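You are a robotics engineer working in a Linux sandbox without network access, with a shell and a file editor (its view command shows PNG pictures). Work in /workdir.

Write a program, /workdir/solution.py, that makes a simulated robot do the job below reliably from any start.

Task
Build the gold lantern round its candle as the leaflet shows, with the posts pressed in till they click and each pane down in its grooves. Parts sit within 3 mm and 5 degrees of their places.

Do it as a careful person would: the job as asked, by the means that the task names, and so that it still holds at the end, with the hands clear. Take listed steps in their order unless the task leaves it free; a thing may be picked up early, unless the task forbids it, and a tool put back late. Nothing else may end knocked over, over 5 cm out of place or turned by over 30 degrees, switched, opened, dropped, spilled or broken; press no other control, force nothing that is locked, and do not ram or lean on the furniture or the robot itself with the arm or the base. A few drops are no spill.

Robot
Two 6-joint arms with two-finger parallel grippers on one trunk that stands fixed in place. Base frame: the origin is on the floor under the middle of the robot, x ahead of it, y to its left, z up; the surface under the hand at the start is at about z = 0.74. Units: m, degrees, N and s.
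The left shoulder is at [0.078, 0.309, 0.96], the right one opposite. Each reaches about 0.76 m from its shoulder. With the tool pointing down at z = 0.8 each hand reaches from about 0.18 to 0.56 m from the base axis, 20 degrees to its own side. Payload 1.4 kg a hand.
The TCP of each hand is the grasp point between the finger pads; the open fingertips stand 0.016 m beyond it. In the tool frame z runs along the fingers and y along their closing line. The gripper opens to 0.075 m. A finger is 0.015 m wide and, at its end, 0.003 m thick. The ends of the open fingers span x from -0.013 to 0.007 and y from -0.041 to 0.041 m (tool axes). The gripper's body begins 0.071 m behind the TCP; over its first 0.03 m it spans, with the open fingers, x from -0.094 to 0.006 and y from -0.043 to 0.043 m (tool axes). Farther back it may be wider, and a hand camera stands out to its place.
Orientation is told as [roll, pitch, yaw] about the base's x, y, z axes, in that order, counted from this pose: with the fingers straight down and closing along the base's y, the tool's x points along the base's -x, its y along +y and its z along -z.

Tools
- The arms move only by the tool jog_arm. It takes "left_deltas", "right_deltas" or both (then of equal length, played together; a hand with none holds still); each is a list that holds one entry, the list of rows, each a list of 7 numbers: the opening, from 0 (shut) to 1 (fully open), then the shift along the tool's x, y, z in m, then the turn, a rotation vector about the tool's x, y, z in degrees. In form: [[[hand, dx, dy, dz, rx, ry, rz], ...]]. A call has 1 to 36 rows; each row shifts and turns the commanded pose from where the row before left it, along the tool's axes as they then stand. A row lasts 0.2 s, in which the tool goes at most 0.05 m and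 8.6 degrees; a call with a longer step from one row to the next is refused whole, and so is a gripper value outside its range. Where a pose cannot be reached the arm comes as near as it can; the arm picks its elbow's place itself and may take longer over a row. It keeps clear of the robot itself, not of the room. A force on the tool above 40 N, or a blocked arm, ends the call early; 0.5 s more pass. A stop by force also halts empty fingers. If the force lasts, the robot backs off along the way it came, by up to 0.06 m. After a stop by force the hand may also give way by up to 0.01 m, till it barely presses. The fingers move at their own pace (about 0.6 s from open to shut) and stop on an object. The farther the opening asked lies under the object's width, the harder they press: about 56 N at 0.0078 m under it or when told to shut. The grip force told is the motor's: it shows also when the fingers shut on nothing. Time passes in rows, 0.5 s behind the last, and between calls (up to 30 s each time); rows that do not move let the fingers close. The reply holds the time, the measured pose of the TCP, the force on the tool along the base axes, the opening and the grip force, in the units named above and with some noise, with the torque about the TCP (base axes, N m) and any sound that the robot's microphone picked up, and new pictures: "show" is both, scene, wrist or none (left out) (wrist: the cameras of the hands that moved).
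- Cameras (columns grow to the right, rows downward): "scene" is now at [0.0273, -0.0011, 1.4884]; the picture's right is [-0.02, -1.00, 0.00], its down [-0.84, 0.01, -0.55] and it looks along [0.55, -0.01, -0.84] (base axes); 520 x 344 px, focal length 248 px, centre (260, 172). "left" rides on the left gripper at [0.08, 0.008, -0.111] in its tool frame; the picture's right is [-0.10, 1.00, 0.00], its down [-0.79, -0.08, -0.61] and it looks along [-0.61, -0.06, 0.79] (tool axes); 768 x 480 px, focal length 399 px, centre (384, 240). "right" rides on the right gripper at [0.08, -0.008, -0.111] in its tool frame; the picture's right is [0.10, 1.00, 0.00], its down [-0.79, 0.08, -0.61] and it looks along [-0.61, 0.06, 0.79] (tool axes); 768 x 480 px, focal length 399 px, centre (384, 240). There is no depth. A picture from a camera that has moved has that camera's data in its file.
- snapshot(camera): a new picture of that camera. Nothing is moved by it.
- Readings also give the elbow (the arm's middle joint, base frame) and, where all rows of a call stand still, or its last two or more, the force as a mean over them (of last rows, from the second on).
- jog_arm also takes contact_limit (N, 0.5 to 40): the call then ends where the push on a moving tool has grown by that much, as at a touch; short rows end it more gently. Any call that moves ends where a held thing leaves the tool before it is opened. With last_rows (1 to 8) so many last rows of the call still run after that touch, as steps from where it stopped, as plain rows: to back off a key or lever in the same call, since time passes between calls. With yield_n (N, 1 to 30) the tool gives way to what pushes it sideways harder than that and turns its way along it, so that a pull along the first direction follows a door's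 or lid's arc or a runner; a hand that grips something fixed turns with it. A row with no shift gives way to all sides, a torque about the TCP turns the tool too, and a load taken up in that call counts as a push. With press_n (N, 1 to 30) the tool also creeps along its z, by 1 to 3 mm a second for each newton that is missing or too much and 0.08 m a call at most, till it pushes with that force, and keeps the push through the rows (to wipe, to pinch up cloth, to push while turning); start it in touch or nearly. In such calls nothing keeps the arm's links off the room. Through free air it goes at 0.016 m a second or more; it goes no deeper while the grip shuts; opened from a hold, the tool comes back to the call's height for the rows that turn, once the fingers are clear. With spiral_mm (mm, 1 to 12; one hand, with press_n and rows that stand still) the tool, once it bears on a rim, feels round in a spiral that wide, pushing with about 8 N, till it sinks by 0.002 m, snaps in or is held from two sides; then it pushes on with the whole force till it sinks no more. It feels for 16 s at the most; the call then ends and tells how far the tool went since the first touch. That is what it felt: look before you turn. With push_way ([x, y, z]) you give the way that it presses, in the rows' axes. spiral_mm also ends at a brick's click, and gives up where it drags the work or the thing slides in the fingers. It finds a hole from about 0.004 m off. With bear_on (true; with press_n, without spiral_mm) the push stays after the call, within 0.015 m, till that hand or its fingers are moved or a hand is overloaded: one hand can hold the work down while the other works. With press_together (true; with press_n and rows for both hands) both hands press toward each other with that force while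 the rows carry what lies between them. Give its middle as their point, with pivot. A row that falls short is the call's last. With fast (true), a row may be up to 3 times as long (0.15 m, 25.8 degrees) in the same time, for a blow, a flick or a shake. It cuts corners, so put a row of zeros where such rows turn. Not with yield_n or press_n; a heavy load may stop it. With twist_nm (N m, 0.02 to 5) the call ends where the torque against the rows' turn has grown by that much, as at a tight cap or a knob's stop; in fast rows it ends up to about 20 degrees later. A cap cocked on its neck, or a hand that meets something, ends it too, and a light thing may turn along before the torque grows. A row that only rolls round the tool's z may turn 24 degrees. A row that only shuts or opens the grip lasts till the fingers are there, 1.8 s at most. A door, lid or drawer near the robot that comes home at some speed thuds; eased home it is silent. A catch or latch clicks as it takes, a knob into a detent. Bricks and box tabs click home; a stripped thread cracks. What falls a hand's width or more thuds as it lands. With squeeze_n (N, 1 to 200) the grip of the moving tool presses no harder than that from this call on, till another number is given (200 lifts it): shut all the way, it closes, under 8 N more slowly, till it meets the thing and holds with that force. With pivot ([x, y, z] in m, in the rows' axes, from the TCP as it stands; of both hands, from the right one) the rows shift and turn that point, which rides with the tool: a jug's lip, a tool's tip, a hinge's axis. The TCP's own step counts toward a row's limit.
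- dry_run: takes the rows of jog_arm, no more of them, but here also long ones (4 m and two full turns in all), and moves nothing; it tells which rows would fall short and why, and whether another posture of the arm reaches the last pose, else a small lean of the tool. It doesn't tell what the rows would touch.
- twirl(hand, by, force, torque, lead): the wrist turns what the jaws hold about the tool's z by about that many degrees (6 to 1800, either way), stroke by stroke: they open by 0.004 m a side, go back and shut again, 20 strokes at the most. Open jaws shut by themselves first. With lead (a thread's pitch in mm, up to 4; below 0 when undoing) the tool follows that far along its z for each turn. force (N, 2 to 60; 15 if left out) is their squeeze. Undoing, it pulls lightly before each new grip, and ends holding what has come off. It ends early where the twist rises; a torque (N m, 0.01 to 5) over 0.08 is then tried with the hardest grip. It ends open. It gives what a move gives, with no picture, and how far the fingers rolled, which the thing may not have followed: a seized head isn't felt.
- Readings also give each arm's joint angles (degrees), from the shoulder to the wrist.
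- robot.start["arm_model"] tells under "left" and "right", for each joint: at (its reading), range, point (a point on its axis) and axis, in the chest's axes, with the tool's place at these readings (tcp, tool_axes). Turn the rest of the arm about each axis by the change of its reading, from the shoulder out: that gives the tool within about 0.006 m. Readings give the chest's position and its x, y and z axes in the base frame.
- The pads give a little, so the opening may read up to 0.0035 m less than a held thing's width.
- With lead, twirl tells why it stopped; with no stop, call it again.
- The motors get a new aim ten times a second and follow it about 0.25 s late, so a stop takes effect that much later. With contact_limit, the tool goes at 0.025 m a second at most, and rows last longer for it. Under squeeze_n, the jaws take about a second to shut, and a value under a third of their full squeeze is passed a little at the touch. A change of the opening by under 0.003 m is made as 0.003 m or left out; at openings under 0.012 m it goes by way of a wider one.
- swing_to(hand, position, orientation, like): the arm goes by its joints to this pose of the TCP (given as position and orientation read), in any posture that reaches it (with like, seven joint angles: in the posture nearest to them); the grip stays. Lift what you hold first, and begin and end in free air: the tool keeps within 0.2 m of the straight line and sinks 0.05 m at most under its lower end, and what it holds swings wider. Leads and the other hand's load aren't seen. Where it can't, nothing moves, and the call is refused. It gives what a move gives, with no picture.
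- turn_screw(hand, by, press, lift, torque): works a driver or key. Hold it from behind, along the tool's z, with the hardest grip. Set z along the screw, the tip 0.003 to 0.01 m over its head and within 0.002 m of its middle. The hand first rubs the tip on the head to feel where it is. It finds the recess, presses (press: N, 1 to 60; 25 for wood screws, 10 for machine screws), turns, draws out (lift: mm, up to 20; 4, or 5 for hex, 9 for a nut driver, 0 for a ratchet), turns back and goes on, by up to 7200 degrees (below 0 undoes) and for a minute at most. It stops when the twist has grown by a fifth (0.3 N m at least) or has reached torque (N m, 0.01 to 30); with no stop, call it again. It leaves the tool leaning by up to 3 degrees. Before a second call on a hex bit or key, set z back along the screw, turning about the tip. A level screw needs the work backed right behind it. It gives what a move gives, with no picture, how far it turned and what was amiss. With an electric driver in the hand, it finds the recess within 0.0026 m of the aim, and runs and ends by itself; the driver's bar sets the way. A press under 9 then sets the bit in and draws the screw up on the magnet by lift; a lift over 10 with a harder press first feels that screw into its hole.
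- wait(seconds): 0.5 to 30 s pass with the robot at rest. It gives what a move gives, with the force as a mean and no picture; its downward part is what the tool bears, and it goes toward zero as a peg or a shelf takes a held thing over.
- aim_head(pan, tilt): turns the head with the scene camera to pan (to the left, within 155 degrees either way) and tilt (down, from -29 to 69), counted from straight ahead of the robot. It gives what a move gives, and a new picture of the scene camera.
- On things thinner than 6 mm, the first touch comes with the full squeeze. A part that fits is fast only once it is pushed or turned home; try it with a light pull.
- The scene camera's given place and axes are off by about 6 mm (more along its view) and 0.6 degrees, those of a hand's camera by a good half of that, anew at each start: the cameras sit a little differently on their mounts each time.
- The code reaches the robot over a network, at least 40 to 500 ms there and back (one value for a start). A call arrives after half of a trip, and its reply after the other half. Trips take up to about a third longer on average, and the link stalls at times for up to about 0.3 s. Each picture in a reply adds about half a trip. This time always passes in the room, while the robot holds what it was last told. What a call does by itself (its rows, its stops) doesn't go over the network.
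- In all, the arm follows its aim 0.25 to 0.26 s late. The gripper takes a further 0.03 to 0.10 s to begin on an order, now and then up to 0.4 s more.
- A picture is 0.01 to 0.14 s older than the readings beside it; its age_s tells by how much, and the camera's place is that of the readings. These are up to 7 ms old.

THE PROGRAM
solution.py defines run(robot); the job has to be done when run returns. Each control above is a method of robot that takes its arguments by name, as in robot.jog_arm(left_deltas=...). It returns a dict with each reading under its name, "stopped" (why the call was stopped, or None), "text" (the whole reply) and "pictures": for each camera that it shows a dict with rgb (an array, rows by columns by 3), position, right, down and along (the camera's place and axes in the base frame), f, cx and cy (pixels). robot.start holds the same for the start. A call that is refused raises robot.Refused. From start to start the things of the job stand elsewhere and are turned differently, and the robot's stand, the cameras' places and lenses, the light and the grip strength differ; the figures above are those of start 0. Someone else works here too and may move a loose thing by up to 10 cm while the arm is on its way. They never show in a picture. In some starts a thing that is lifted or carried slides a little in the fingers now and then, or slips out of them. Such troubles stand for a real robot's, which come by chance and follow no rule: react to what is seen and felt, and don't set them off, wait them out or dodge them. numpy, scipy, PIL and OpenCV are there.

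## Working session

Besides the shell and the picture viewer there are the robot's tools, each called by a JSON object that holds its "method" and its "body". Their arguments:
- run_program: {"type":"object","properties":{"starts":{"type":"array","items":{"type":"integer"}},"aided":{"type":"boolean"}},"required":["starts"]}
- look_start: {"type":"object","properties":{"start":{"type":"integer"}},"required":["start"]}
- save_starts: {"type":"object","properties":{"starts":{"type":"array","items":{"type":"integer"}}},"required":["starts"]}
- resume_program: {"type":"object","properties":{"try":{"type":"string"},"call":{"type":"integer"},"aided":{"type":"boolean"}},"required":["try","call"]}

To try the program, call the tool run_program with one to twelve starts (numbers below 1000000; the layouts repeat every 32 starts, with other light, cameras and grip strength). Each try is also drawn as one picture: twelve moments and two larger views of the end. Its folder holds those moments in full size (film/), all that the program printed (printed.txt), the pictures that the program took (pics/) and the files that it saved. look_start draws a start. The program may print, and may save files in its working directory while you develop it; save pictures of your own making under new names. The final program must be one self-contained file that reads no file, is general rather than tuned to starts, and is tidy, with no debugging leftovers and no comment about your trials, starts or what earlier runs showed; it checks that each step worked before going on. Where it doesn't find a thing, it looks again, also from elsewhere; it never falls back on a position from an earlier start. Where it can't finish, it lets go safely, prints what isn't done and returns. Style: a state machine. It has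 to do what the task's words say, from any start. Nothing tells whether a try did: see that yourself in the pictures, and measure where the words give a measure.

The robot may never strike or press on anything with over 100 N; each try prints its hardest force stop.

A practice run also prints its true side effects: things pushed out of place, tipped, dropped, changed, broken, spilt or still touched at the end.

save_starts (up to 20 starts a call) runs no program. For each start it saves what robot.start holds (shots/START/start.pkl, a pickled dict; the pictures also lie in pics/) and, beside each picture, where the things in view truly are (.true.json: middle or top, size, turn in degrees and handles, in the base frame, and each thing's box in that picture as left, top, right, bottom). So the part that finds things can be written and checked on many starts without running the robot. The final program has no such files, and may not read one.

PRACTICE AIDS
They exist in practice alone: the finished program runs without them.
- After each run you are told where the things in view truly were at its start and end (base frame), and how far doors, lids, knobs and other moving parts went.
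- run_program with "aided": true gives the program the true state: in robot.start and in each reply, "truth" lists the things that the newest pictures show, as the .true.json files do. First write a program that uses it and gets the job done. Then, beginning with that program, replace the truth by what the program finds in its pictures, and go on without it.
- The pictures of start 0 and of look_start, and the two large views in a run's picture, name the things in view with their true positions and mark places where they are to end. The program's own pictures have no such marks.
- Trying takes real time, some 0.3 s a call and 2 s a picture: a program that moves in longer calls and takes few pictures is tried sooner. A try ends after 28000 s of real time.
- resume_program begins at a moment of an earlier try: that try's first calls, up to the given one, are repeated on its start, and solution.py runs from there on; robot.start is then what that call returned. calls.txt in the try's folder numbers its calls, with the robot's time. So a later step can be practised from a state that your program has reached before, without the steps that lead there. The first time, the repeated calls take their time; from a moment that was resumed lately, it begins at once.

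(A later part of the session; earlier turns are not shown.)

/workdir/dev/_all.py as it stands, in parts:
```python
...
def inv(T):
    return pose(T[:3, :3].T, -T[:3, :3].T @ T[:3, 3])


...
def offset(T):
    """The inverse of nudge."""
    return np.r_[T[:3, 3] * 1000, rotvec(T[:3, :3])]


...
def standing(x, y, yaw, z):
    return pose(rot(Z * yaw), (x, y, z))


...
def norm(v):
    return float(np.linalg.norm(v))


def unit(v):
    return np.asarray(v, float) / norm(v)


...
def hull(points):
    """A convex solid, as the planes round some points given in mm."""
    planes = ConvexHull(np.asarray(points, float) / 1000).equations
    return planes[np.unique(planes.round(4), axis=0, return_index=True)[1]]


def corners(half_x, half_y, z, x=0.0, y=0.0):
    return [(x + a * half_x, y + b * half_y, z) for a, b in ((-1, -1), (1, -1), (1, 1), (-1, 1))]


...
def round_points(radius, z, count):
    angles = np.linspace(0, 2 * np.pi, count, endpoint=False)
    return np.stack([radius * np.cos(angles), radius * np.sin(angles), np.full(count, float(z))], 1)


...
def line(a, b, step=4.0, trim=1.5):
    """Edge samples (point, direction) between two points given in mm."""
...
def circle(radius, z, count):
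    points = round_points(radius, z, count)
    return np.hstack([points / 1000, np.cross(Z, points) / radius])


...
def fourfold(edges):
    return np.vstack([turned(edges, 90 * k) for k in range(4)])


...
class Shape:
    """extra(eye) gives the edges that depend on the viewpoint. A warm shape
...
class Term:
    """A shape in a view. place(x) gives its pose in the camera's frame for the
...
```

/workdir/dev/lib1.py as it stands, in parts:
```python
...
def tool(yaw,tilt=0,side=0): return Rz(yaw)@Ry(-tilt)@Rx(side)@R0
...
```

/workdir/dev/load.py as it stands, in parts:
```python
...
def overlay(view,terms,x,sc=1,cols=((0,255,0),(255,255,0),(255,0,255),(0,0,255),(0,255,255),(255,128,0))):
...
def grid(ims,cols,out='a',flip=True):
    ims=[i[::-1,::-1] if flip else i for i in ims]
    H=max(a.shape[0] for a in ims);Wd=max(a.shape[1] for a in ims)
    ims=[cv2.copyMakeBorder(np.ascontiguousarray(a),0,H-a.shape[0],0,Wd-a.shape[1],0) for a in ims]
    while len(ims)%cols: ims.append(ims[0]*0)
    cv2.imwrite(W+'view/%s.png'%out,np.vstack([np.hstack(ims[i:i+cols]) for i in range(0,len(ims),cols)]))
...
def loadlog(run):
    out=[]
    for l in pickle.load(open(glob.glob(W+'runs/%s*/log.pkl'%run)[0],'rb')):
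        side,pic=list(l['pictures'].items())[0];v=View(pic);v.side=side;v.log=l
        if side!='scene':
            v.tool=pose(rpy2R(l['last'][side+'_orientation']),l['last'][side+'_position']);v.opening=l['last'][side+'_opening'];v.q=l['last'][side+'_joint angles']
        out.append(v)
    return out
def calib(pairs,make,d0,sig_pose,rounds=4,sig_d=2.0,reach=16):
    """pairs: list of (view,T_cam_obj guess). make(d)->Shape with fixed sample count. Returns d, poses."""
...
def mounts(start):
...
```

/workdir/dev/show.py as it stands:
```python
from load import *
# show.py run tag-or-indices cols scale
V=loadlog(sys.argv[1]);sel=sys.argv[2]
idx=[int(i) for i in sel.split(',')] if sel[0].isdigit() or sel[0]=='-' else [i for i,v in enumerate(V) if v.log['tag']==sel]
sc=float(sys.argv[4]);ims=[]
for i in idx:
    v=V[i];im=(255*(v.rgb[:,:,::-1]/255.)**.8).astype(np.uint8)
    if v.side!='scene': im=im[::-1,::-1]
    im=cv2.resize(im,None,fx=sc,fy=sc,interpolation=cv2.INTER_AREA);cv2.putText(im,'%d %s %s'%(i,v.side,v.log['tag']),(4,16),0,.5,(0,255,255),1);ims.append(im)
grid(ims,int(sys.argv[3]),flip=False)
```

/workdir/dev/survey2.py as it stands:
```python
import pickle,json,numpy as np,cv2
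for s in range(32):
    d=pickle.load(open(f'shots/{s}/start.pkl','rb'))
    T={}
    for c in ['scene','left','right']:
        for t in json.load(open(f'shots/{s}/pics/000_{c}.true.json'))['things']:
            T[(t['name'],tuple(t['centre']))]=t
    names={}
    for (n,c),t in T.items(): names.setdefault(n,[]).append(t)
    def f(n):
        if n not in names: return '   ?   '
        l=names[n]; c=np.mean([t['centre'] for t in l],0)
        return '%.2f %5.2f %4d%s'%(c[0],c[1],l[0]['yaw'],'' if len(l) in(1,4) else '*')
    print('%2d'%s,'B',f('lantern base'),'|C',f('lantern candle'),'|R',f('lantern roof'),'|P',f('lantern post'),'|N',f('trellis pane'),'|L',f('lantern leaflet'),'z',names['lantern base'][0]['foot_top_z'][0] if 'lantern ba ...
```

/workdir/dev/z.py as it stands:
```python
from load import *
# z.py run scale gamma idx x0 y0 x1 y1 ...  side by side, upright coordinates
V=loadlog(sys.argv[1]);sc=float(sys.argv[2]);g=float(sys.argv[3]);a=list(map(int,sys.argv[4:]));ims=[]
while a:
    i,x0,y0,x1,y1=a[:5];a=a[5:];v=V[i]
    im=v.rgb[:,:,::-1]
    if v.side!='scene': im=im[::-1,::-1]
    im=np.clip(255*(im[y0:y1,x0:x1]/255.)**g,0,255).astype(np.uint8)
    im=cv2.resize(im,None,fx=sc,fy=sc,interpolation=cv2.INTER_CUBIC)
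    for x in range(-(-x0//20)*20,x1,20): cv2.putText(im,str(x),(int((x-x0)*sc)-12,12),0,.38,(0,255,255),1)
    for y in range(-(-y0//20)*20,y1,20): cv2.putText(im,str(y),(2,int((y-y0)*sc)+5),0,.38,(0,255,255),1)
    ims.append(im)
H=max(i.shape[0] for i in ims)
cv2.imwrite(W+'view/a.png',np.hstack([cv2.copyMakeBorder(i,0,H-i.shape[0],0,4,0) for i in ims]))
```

View /workdir/start0/pics/000_scene.png

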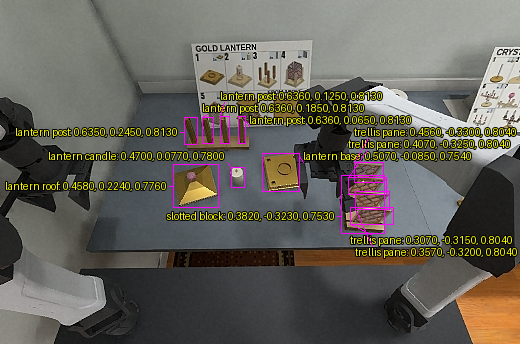

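```bash
cd /workdir; python3 dev/survey2.py; cd dev; python3 -c "
from load import *
for r in ('005','006','007','008'):
    V=loadlog(r); print(r,[(i,v.side[0],v.log['tag']) for i,v in enumerate(V)])
"; cat ../shots/6/pics/*scene.true.json | head -80
```

```text
 0 B 0.51 -0.09    8 |C 0.47  0.08   45 |R 0.46  0.22 -162 |P 0.64  0.15  -90 |N 0.38 -0.32  -96 |L    ?    z 0.74 f 248.2
 1 B 0.44  0.10   64 |C 0.61  0.09   72 |R 0.43  0.37  -68 |P 0.65  0.27  -87 |N 0.43 -0.29 -123 |L    ?    z 0.74 f 205.9
 2 B 0.40 -0.05  107 |C 0.43 -0.21   80 |R 0.38  0.19   84 |P 0.57  0.12 -114 |N 0.49 -0.41  -99 |L    ?    z 0.74 f 194.5
 3 B 0.37 -0.08  -56 |C 0.35  0.16  177 |R 0.33  0.30   42 |P 0.50  0.29  -94 |N 0.45 -0.27  -77 |L    ?    z 0.74 f 266.6
 4 B 0.46  0.15  106 |C 0.65 -0.35   94 |R 0.44  0.38   76 |P 0.66  0.20  -87 |N 0.46 -0.29 -114 |L    ?    z 0.74 f 211.3
 5 B 0.44  0.01 -140 |C 0.38 -0.14   18 |R 0.38  0.19  -98 |P 0.53  0.27  -87 |N 0.60 -0.30  -90 |L    ?    z 0.74 f 217.5
 6 B 0.36 -0.04 -152 |C 0.44 -0.17   25 |R 0.28  0.23  -21 |P 0.49  0.33  -98 |N 0.45 -0.30  -74 |L    ?    z 0.74 f 256.4
 7 B 0.49 -0.17   59 |C 0.44  0.01  -29 |R 0.32  0.28   71 |P 0.56  0.16 -101 |N 0.42 -0.41  -80 |L    ?    z 0.74 f 227.6
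 8 B 0.42 -0.20  -19 |C 0.28 -0.22  179 |R 0.30  0.03   76 |P 0.45  0.19  -98 |N 0.41 -0.40  -98 |L    ?    z 0.74 f 232.1
 9 B 0.50 -0.14  -78 |C 0.77 -0.29   23 |R 0.38  0.35  177 |P 0.54  0.28  -93 |N 0.55 -0.37  -94 |L 0.71  0.02  -92 z 0.74 f 224.4
10 B 0.24  0.02 -165 |C 0.47 -0.12  115 |R 0.34  0.31  109 |P 0.49  0.08  -99 |N 0.35 -0.26  -89 |L 0.69 -0.04  -99 z 0.74 f 224.5
11 B 0.39  0.05  -39 |C 0.22  0.04   16 |R 0.24  0.34  -16 |P 0.42  0.28 -117 |N 0.37 -0.19 -110 |L 0.65  0.03  -89 z 0.74 f 215.6
12 B 0.36  0.06 -171 |C 0.23 -0.14  118 |R 0.25  0.28  164 |P 0.42  0.29 -100 |N 0.36 -0.27  -86 |L 0.64  0.05  -74 z 0.74 f 263.5
13 B 0.32 -0.18  135 |C 0.51 -0.17   15 |R 0.25  0.06   -3 |P 0.43  0.18 -119 |N 0.42 -0.41  -72 |L    ?    z 0.74 f 245.1
14 B 0.46 -0.14  138 |C 0.53  0.03   32 |R 0.31  0.16 -152 |P 0.55  0.21  -91 |N 0.31 -0.34  -95 |L    ?    z 0.74 f 247.0
15 B 0.43 -0.10  148 |C 0.27 -0.21   62 |R 0.30  0.16  -30 |P 0.49  0.17 -109 |N 0.43 -0.39  -72 |L    ?    z 0.74 f 232.8
16 B 0.33 -0.05  120 |C 0.52 -0.06 -109 |R 0.31  0.17  -67 |P 0.55  0.15  -83 |N 0.49 -0.36 -110 |L 0.73 -0.00  -94 z 0.74 f 246.3
17 B 0.45 -0.07 -122 |C 0.51  0.15   38 |R 0.36  0.33  -41 |P 0.54  0.32  -95 |N 0.51 -0.28 -107 |L    ?    z 0.74 f 233.1
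18 B 0.37 -0.24  -86 |C 0.53 -0.14 -114 |R 0.39  0.03  130 |P 0.55  0.10  -80* |N 0.49 -0.43  -80 |L    ?    z 0.74 f 266.8
19 B 0.47 -0.14 -163 |C 0.34 -0.09  -98 |R 0.38  0.17  136 |P 0.57  0.16  -84 |N 0.32 -0.43  -82 |L    ?    z 0.74 f 197.1
20 B 0.40 -0.06  -70 |C 0.36 -0.25    3 |R 0.31  0.15 -155 |P 0.55  0.10  -84 |N 0.40 -0.41  -80 |L    ?    z 0.74 f 216.4
21 B 0.40 -0.07    6 |C 0.26 -0.15  152 |R 0.34  0.28   99 |P 0.54  0.36 -100 |N 0.46 -0.26  -76 |L    ?    z 0.74 f 216.1
22 B 0.47  0.03  105 |C 0.30  0.01   81 |R 0.34  0.43 -152 |P 0.58  0.26  -85* |N 0.39 -0.20  -92 |L    ?    z 0.74 f 203.1
23 B 0.55 -0.13  -24 |C 0.51  0.04   97 |R 0.38  0.14   12 |P 0.56  0.28  -88 |N 0.44 -0.36 -123 |L 0.79 -0.14  -87 z 0.74 f 239.6
24 B 0.45 -0.01   14 |C 0.31 -0.15   20 |R 0.42  0.25  164 |P 0.56  0.26  -91 |N 0.46 -0.25 -125 |L    ?    z 0.74 f 227.4
25 B 0.47  0.07 -101 |C 0.49 -0.05  -54 |R 0.37  0.43  134 |P 0.54  0.30  -83 |N 0.43 -0.18  -86 |L    ?    z 0.74 f 214.5
26 B 0.54  0.02   93 |C 0.50 -0.11  179 |R 0.42  0.28  -59 |P 0.57  0.32  -91 |N 0.47 -0.26  -73 |L    ?    z 0.74 f 237.7
27 B 0.37  0.03 -122 |C 0.39 -0.14  -56 |R 0.34  0.26  -62 |P 0.54  0.30 -105 |N 0.37 -0.29 -112 |L 0.70 -0.08  -75 z 0.74 f 235.9
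28 B 0.25  0.02   -8 |C 0.43 -0.13  -95 |R 0.30  0.22  -87 |P 0.47  0.12 -108 |N 0.51 -0.35  -72 |L    ?    z 0.74 f 264.3
29 B 0.43 -0.07  -83 |C 0.30 -0.17    7 |R 0.27  0.11 -132 |P 0.42  0.14  -86 |N 0.41 -0.32  -59 |L 0.65 -0.01  -86 z 0.74 f 208.5
30 B 0.33 -0.11  142 |C 0.34 -0.29 -130 |R 0.28  0.16   82 |P 0.40  0.13  -90 |N 0.50 -0.35  -95 |L    ?    z 0.74 f 264.8
31 B 0.41 -0.16   12 |C 0.55 -0.14  119 |R 0.32  0.21   88 |P 0.55  0.18 -101 |N 0.39 -0.35 -117 |L    ?    z 0.74 f 220.5
005 [(0, 'r', ''), (1, 'r', ''), (2, 'r', ''), (3, 'r', ''), (4, 'r', ''), (5, 'r', ''), (6, 'r', ''), (7, 'r', ''), (8, 'r', ''), (9, 'l', ''), (10, 'l', ''), (11, 'l', ''), (12, 'l', ''), (13, 'l', ''), (14, 'l', '')]
006 [(0, 'l', ''), (1, 'l', ''), (2, 'l', ''), (3, 'l', ''), (4, 'l', ''), (5, 'l', ''), (6, 'l', ''), (7, 'r', ''), (8, 'r', ''), (9, 'r', ''), (10, 'r', ''), (11, 'r', ''), (12, 'r', ''), (13, 'r', ''), (14, 'r', ''), (15, 'r', ''), (16, 'r', ''), (17, 'r', ''), (18, 'l', '')]
007 [(0, 'r', 'fing'), (1, 'r', 'fing'), (2, 'r', 'fing'), (3, 'r', 'fing'), (4, 'r', 'fing'), (5, 'r', 'fing'), (6, 'l', 'grip'), (7, 'l', 'grip'), (8, 'l', 'grip'), (9, 'l', ''), (10, 'l', ''), (11, 'l', 'post'), (12, 'l', 'post'), (13, 'r', 'post'), (14, 'r', 'post'), (15, 'r', 'post'), (16, 'r', 'post'), (17, 'r', 'post')]
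008 [(0, 'l', 'roof'), (1, 'l', 'roof'), (2, 'l', 'roof'), (3, 'l', 'roof'), (4, 'l', 'held'), (5, 'l', 'held'), (6, 'l', 'held'), (7, 'r', 'held'), (8, 'r', 'held'), (9, 'l', 'held'), (10, 'r', 'held'), (11, 'r', 'panes'), (12, 'r', 'panes'), (13, 'r', 'panes'), (14, 'r', 'panes'), (15, 'r', 'pane'), (16, 'l', 'pane'), (17, 'l', 'pane')]
{"time_s": 0.0, "things": [{"name": "lantern base", "centre": [0.363, -0.038, 0.754], "size": [0.136, 0.136, 0.029], "yaw": -152.0, "tilt": 0, "foot_top_z": [0.74, 0.769], "box": [241, 157, 300, 211]}, {"name": "lantern candle", "centre": [0.444, -0.173, 0.78], "size": [0.04, 0.04, 0.08], "yaw": 25.0, "tilt": 0, "foot_top_z": [0.74, 0.82], "box": [304, 148, 320, 166]}, {"name": "lantern roof", "centre": [0.279, 0.23, 0.776], "size": [0.127, 0.127, 0.072], "yaw": -21.0, "tilt": 0, "foot_top_z": [0.74, 0.812], "box": [150, 183, 209, 237]}, {"name": "trellis pane", "centre": [0.381, -0.325, 0.804], "size": [0.085, 0.004, 0.117], "yaw": -74.0, "tilt": 0, "foot_top_z": [0.746, 0.863], "box": [351, 154, 388, 178]}, {"name": "trellis pane", "centre": [0.429, -0.312, 0.804], "size": [0.085, 0.004, 0.117], "yaw": -74.0, "tilt": 0, "foot_top_z": [0.746, 0.863], "box": [344, 140, 380, 164]}, {"name": "trellis pane", "centre": [0.477, -0.298, 0.804], "size": [0.085, 0.004, 0.117], "yaw": -74.0, "tilt": 0, "foot_top_z": [0.746, 0.863], "box": [350, 126, 372, 147]}, {"name": "trellis pane", "centre": [0.525, -0.285, 0.804], "size": [0.085, 0.004, 0.117], "yaw": -74.0, "tilt": 0, "foot_top_z": [0.746, 0.863], "box": [345, 113, 364, 134]}, {"name": "lantern post", "centre": [0.501, 0.422, 0.813], "size": [0.018, 0.018, 0.133], "yaw": -98.0, "tilt": 0, "foot_top_z": [0.747, 0.88], "box": [107, 119, 133, 147]}, {"name": "lantern post", "centre": [0.492,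 0.363, 0.813], "size": [0.018, 0.018, 0.133], "yaw": -98.0, "tilt": 0, "foot_top_z": [0.747, 0.88], "box": [127, 121, 151, 149]}, {"name": "lantern post", "centre": [0.484, 0.303, 0.813], "size": [0.018, 0.018, 0.133], "yaw": -98.0, "tilt": 0, "foot_top_z": [0.747, 0.88], "box": [147, 123, 168, 151]}, {"name": "lantern post", "centre": [0.475, 0.244, 0.813], "size": [0.018, 0.018, 0.133], "yaw": -98.0, "tilt": 0, "foot_top_z": [0.747, 0.88], "box": [168, 126, 186, 153]}, {"name": "slotted block", "centre": [0.453, -0.305, 0.753], "size": [0.11, 0.19, 0.026], "yaw": -74.0, "tilt": 0, "foot_top_z": [0.74, 0.766], "box": [330, 129, 382, 187]}, {"name": "post block", "centre": [0.488, 0.333, 0.75], "size": [0.23, 0.056, 0.02], "yaw": -98.0, "tilt": 0, "foot_top_z": [0.74, 0.76], "box": [120, 137, 194, 162]}]}
```

```bash
cd /workdir/dev; python3 show.py 006 0,1,2,3,4,5,6,7,8,9,10,11,12,13,14,15,16,17 4 0.55; cp ../view/a.png ../view/b.png; python3 show.py 008 0,1,2,3,4,5,6,7,8,9,10,11,12,13,14,15,16,17 4 0.55
```

```text
(no output)
```

View /workdir/view/b.png

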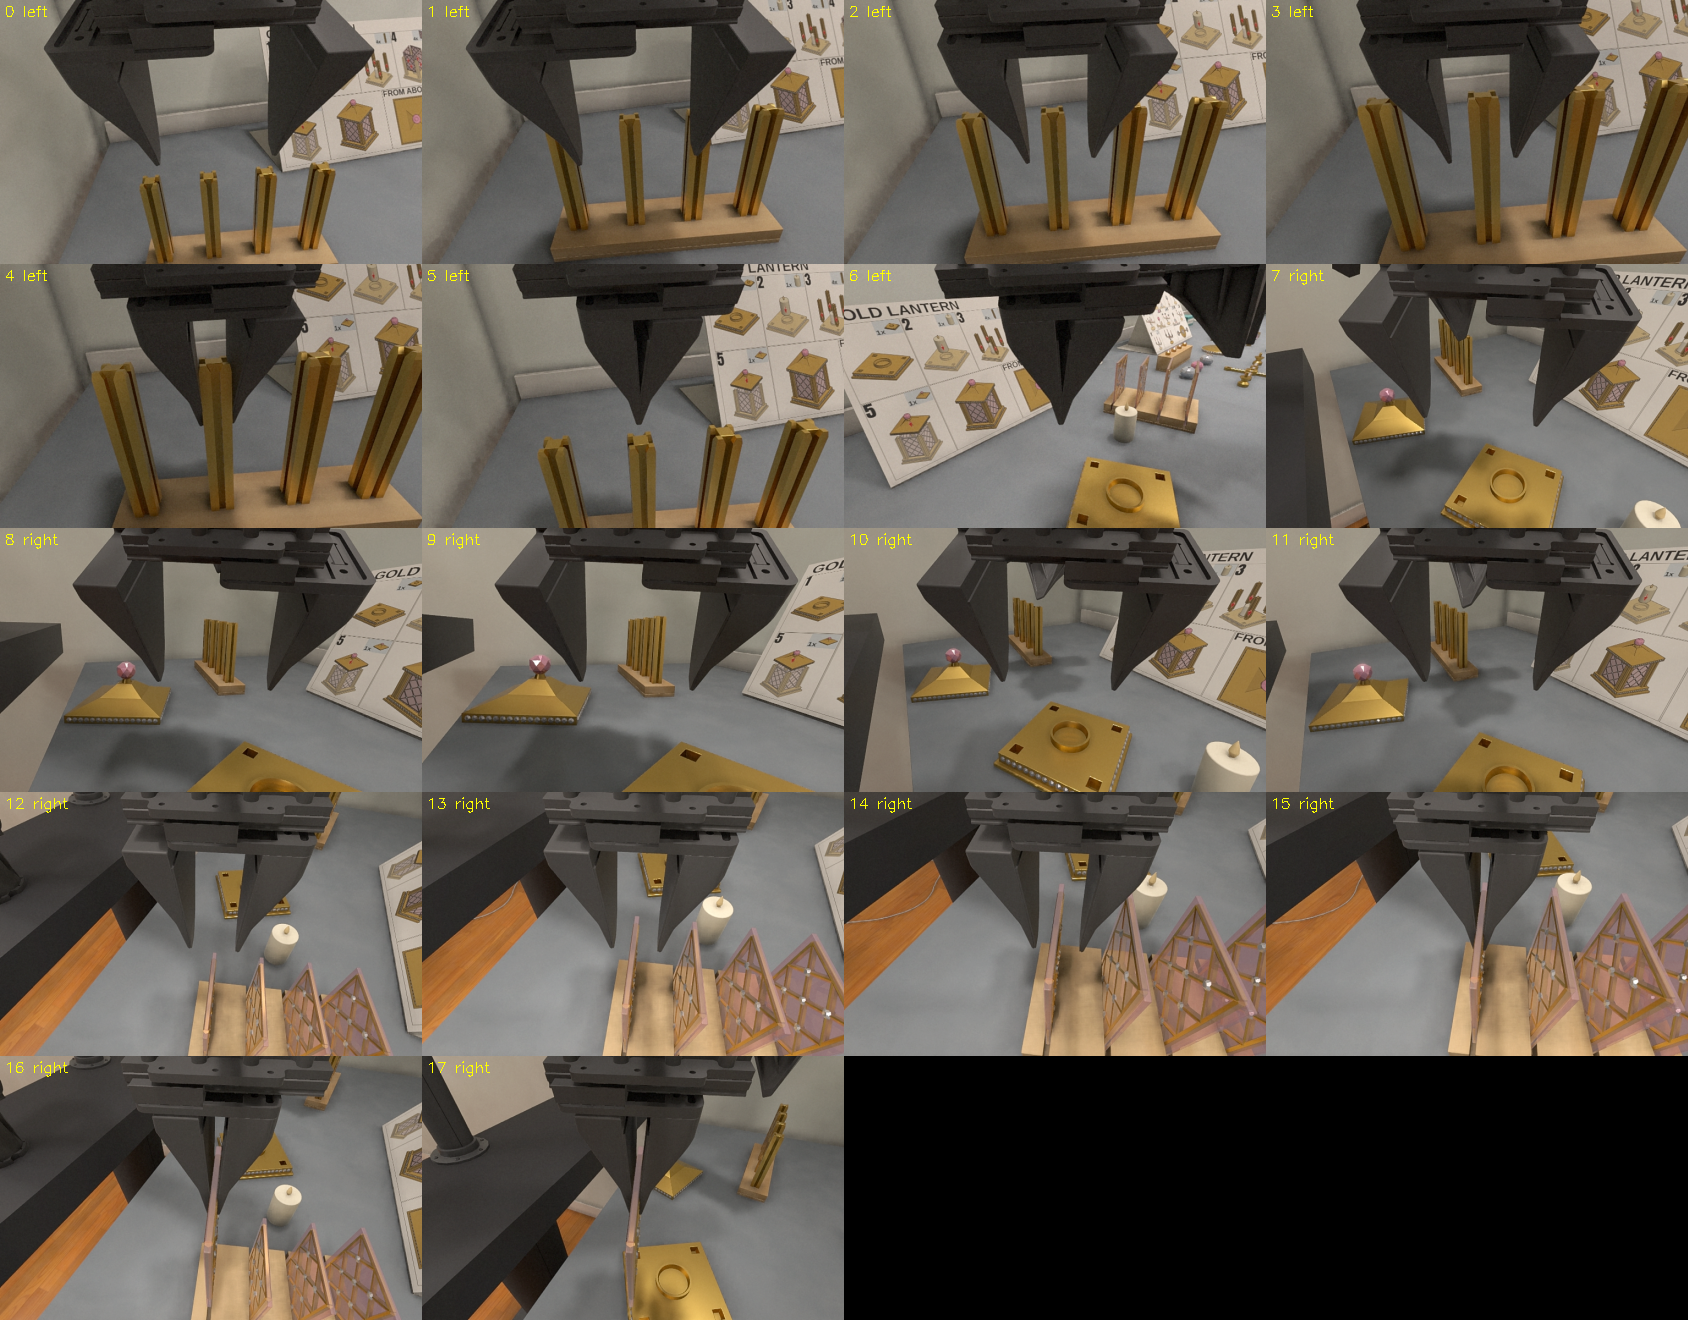

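View /workdir/view/a.png

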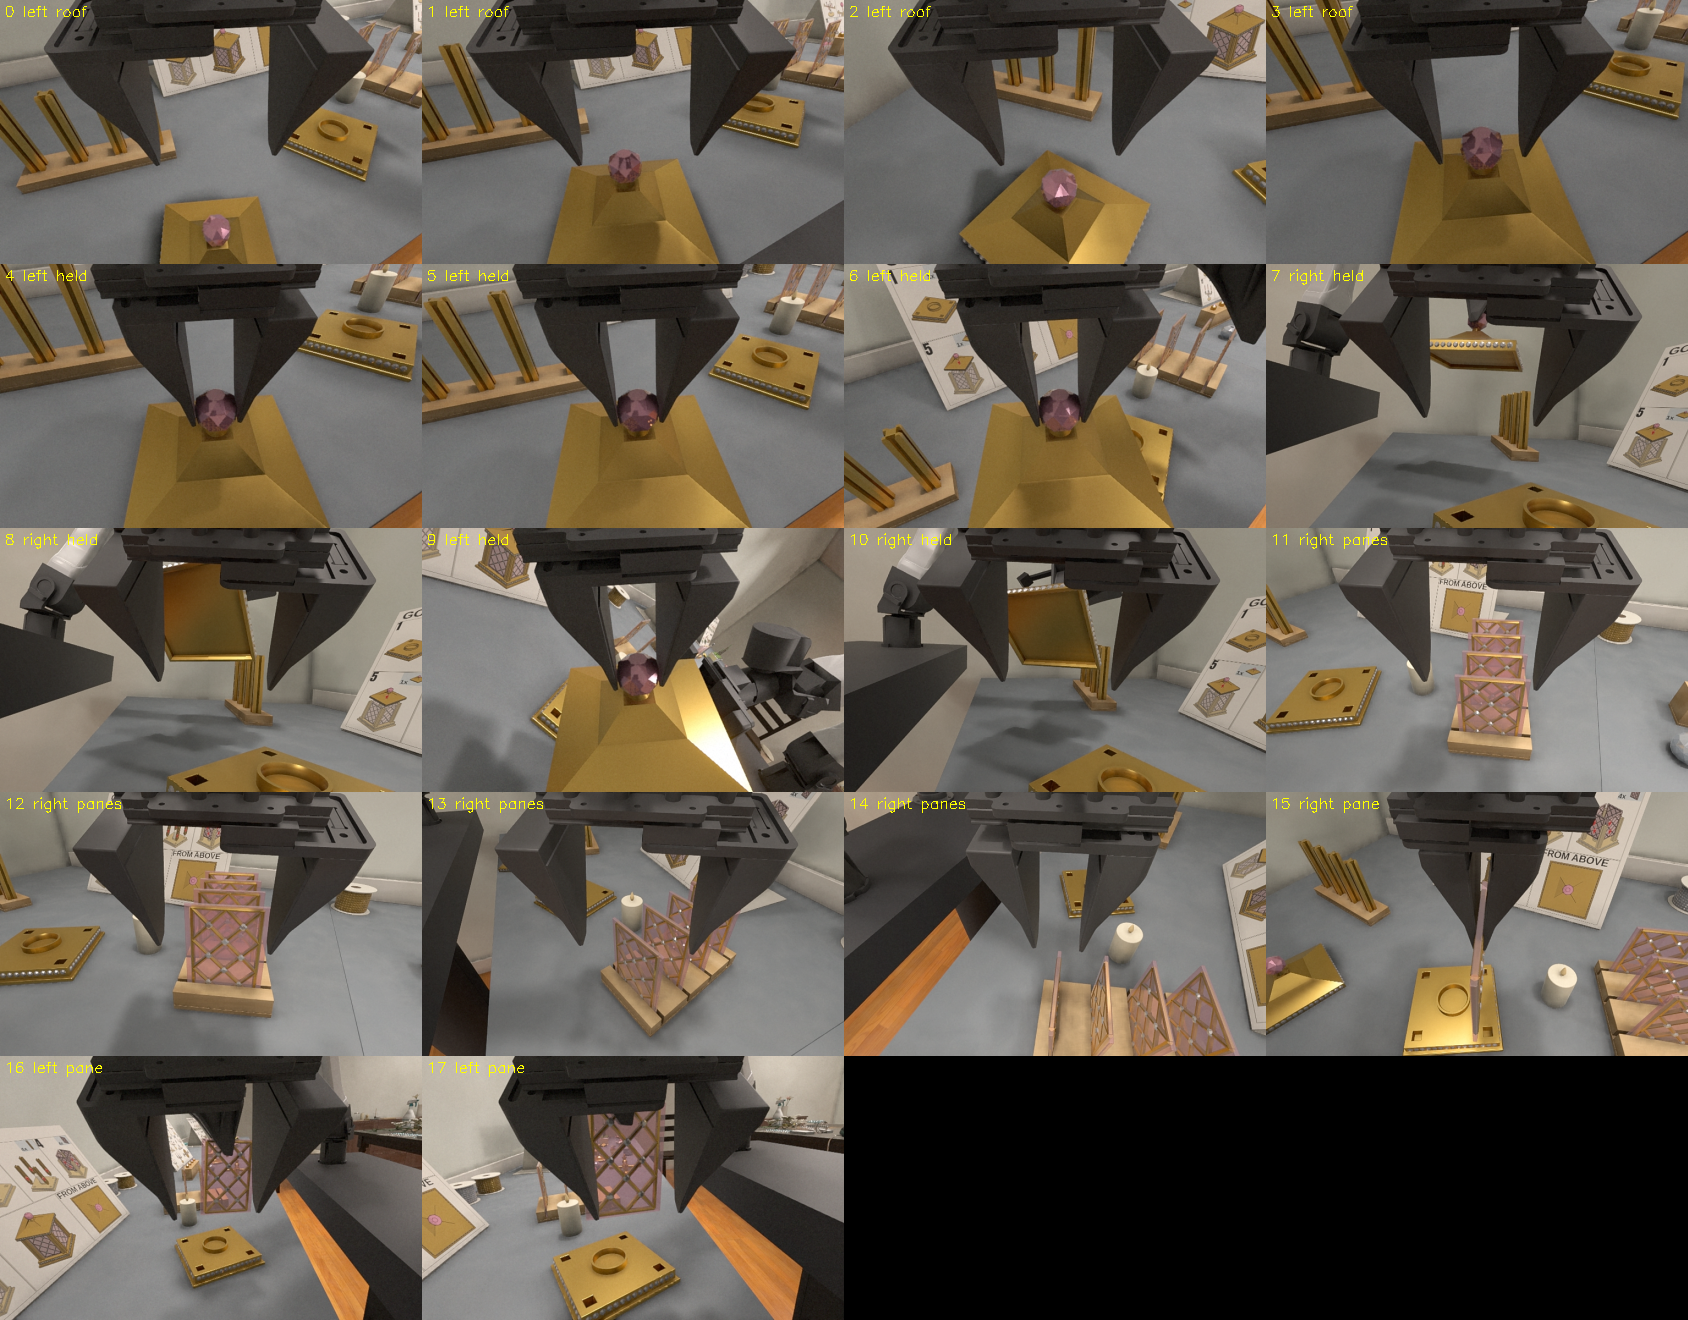

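```bash
cd /workdir/dev; python3 z.py 006 4 0.7 9 60 210 320 370 10 690 370 768 480 ; cp ../view/a.png ../view/b.png; python3 z.py 008 4 0.8 12 300 190 510 420 17 280 80 460 310
```

```text
(no output)
```

View /workdir/view/b.png

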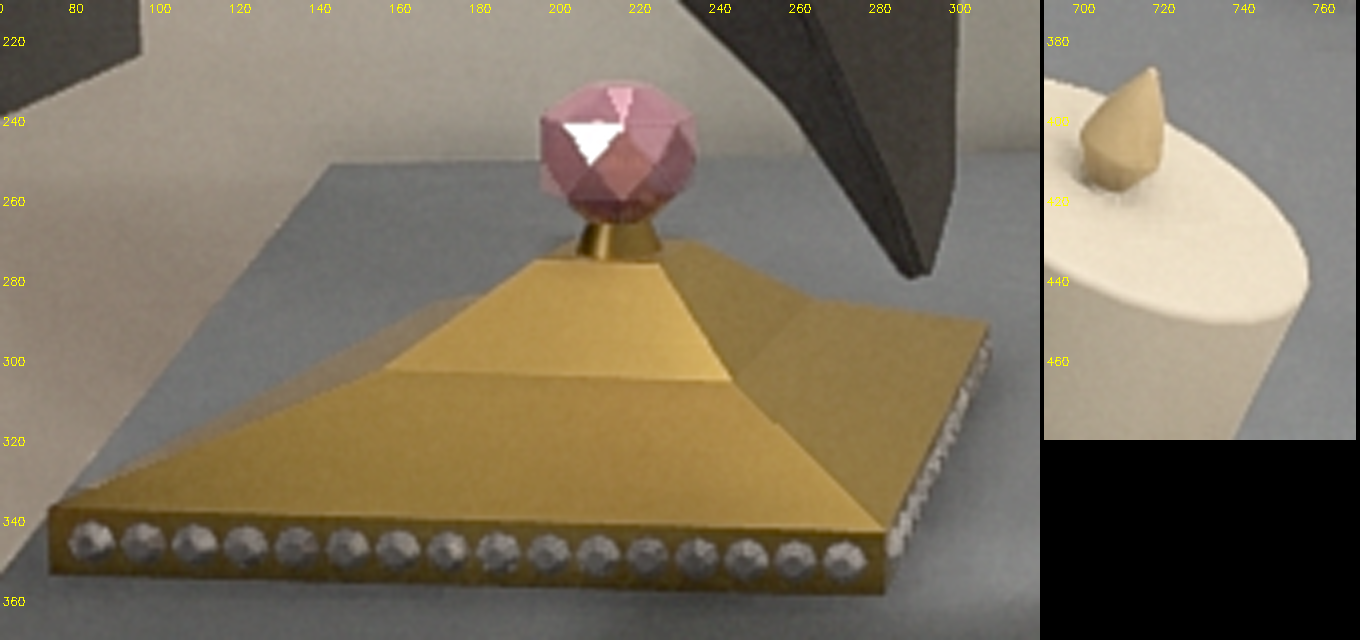

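View /workdir/view/a.png

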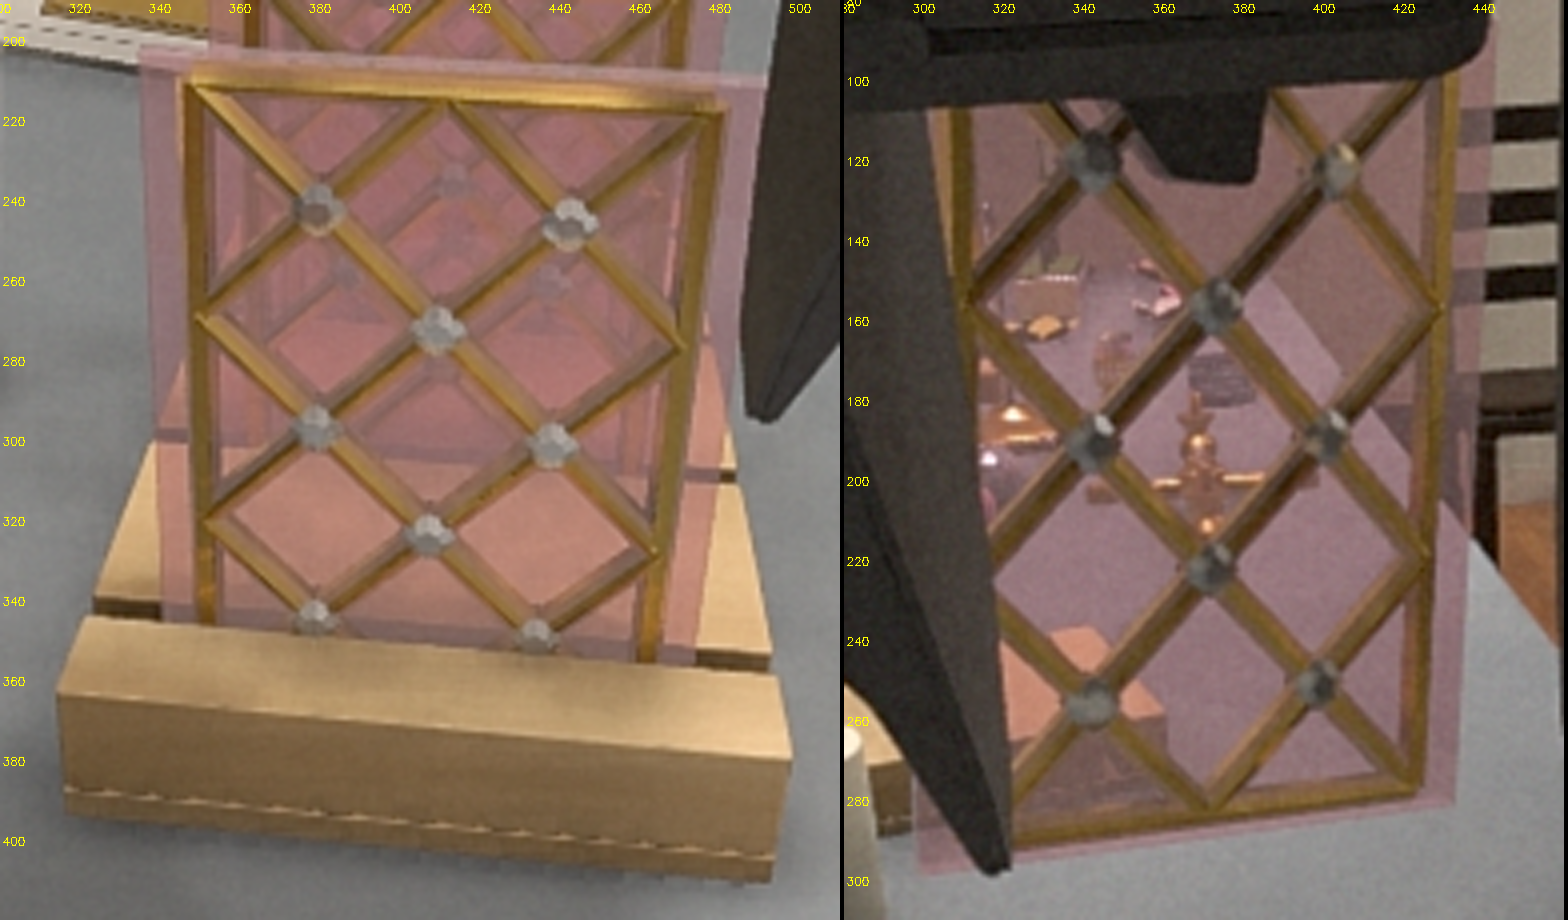

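```bash
cd /workdir/dev; python3 z.py 006 6 0.6 5 200 300 290 400 5 505 280 600 380 4 520 145 620 245; cp ../view/a.png ../view/b.png; python3 show.py 007 6,7,8,9,10,11,12,13,14,15,16,17 4 0.55
```

```text
(no output)
```

View /workdir/view/b.png

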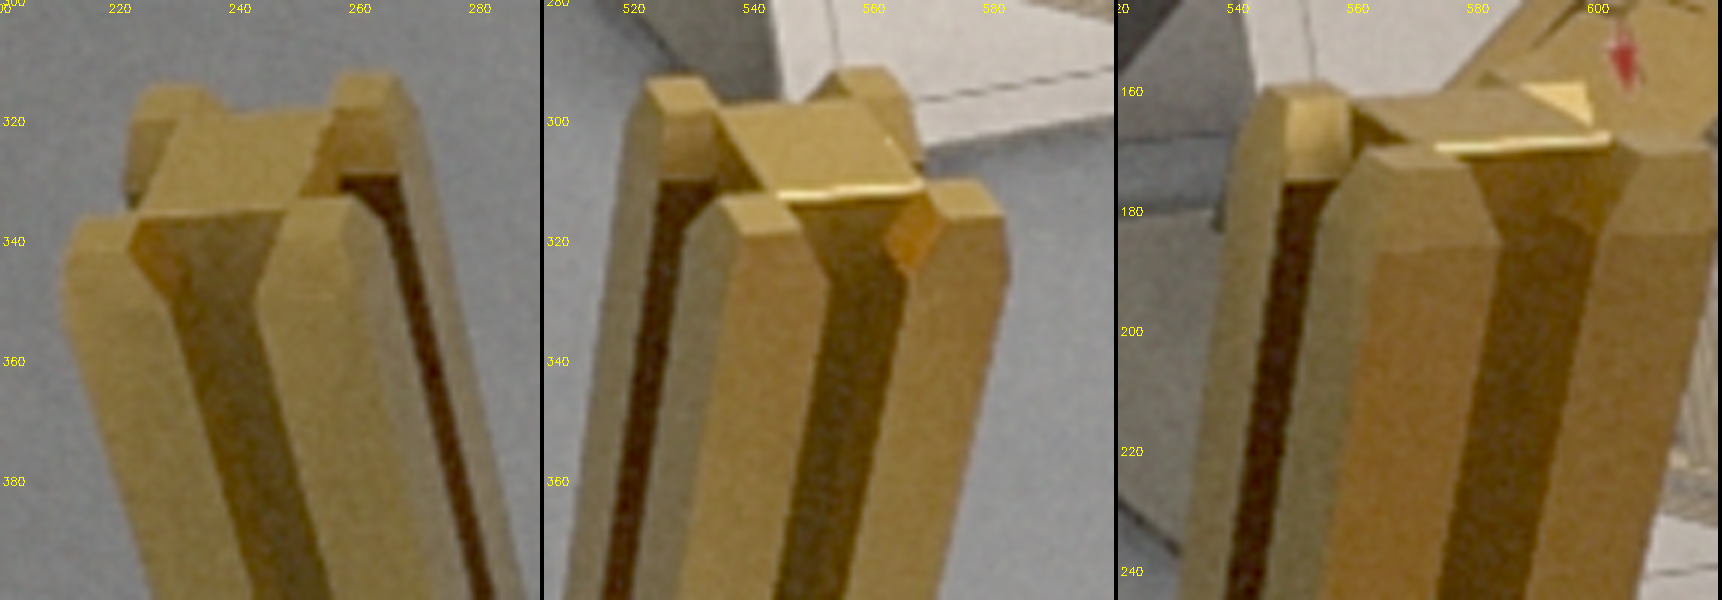

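View /workdir/view/a.png

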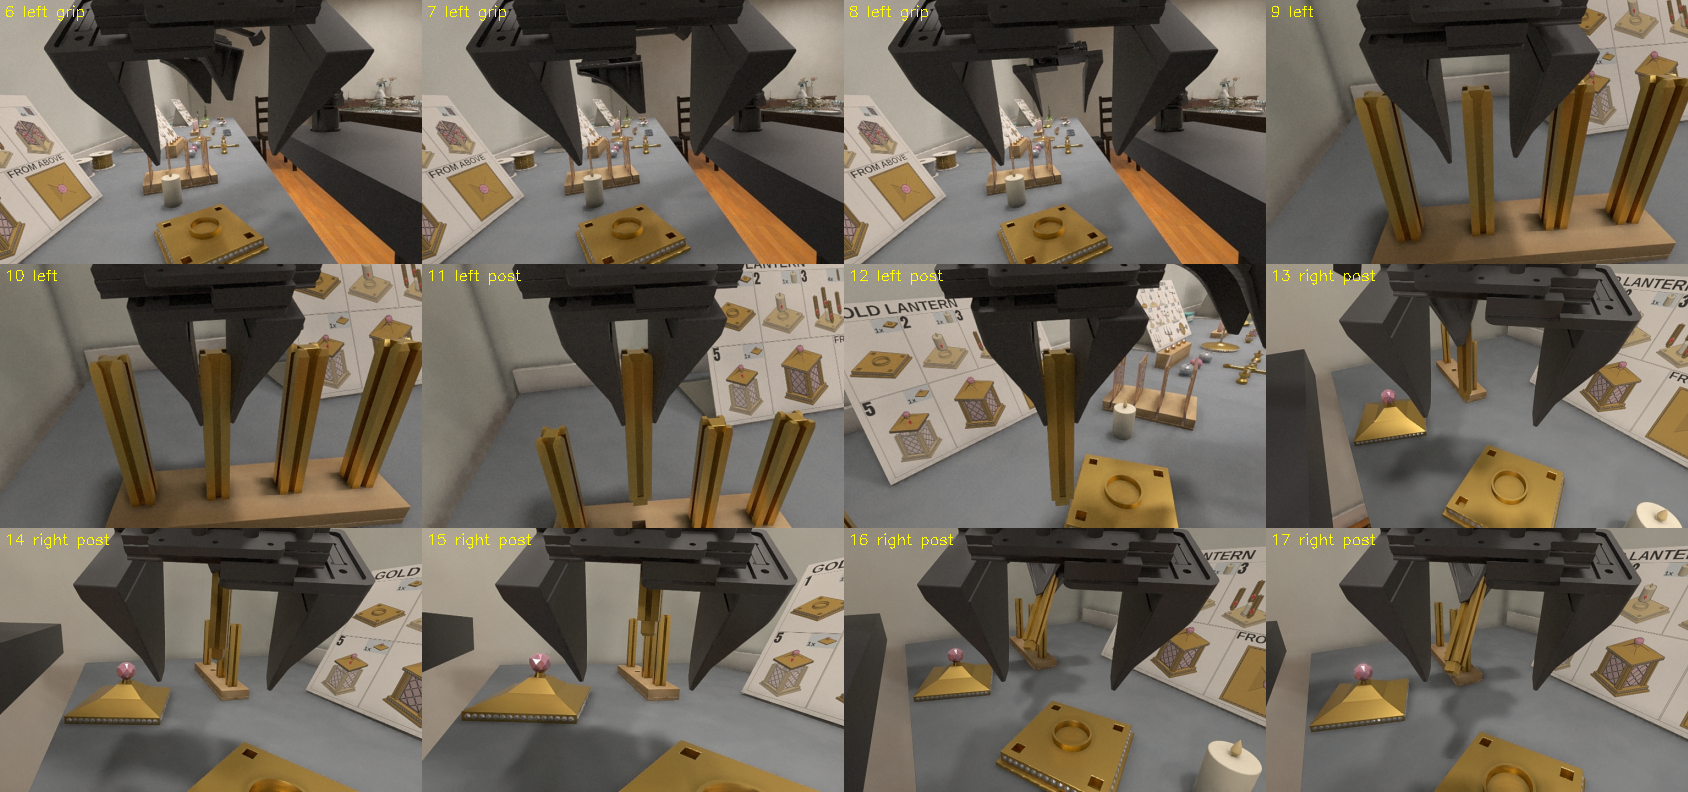

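```bash
cd /workdir/dev; cat > c1.py <<'E'
from load import *
Ms=mounts(6)
V6=loadlog('006');V7=loadlog('007');V8=loadlog('008')
def cam(v): return v.tool@Ms[v.side]
# roof
def roof(d):
    a,e,m,hm,t,ht,zb,r=d
    side=np.vstack([line((-a,a,0),(a,a,0),a/12.),line((-a,a,e),(a,a,e),a/12.),line((a,a,0),(a,a,e),e/3),line((a,a,e),(m,m,hm),np.linalg.norm([a-m,a-m,hm-e])/12),
       line((-m,m,hm),(m,m,hm),m/6),line((m,m,hm),(t,t,ht),np.linalg.norm([m-t,m-t,hm-ht])/7),line((-t,t,ht),(t,t,ht),t/3)])
    def ball(eye):
        w=unit(eye-Z*zb/1000);u=unit(np.cross(w,Z));v=np.cross(w,u);c=circle(r,0,24);R=np.stack([u,v,w],1)
        return np.hstack([c[:,:3]@R.T+Z*zb/1000,c[:,3:]@R.T])
    S=[hull(corners(a,a,0)+corners(a,a,e)+corners(m,m,hm)),hull(corners(m,m,hm)+corners(t,t,ht)),hull(np.vstack([round_points(r*np.cos(k)*.97,zb+r*np.sin(k)*.97,10) for k in(-1.2,-.6,0,.6,1.2)]))]
    return Shape(S,[fourfold(side)],extra=ball,warm=True)
B=standing(.279,.23,-21,.74)
V=[V6[i] for i in(7,8,9,10,11)]+[V8[i] for i in (0,1,2,3,4)]
d,Ts=calib([(v,inv(cam(v))@B) for v in V],roof,[62,11,28,28,11,43,59,13.5],[5,5,5,2,2,2],rounds=12,sig_d=np.array([.3,1,1,1,1,1,1,1]))
grid([overlay(v,[Term(v,roof(d),lambda x,T=T:T)],0,1) for v,T in zip(V,Ts)][1::2],2)
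for v,T in zip(V,Ts): print(v.side,offset(inv(B)@cam(v)@T))
E
python3 c1.py
```

```text
[62.23 10.59 28.66 25.78 10.73 41.12 58.5  13.65] 0.67
[62.31 10.6  29.15 24.48 10.61 40.15 58.24 13.73] 0.81
[62.33 10.63 29.29 24.03 10.62 39.81 58.09 13.78] 0.87
[62.31 10.64 29.31 23.91 10.63 39.72 58.07 13.78] 0.87
[62.3  10.64 29.31 23.89 10.63 39.69 58.07 13.78] 0.86
[62.29 10.64 29.31 23.88 10.63 39.68 58.07 13.78] 0.87
[62.29 10.64 29.31 23.87 10.63 39.67 58.08 13.78] 0.87
[62.29 10.64 29.3  23.87 10.63 39.68 58.08 13.78] 0.87
[62.29 10.64 29.3  23.87 10.63 39.68 58.08 13.78] 0.86
[62.28 10.64 29.3  23.88 10.63 39.68 58.08 13.78] 0.87
[62.32 10.65 29.34 23.84 10.67 39.6  58.11 13.78] 0.87
[62.34 10.66 29.35 23.82 10.68 39.57 58.15 13.77] 0.86
right [13.02 -4.9   1.95 -0.46 -1.33 -0.69]
right [ 9.89  1.37  1.8  -0.29 -0.49 -1.27]
right [ 7.05  4.8   2.03 -0.07 -0.25 -1.13]
right [15.29 -3.12 -1.82 -0.68 -0.69 -0.9 ]
right [10.97 -0.63  0.9  -0.36 -0.91 -0.94]
left [-5.07 -0.07  4.6  -0.3   0.94 -0.86]
left [-3.69 -1.    1.19 -0.2   0.91 -0.98]
left [-4.22 -1.49  2.71 -0.51  1.18 -0.8 ]
left [-2.77 -0.38  1.14 -0.54  0.86 -0.93]
left [-2.96  0.21  1.25 -0.45  1.   -0.78]
```

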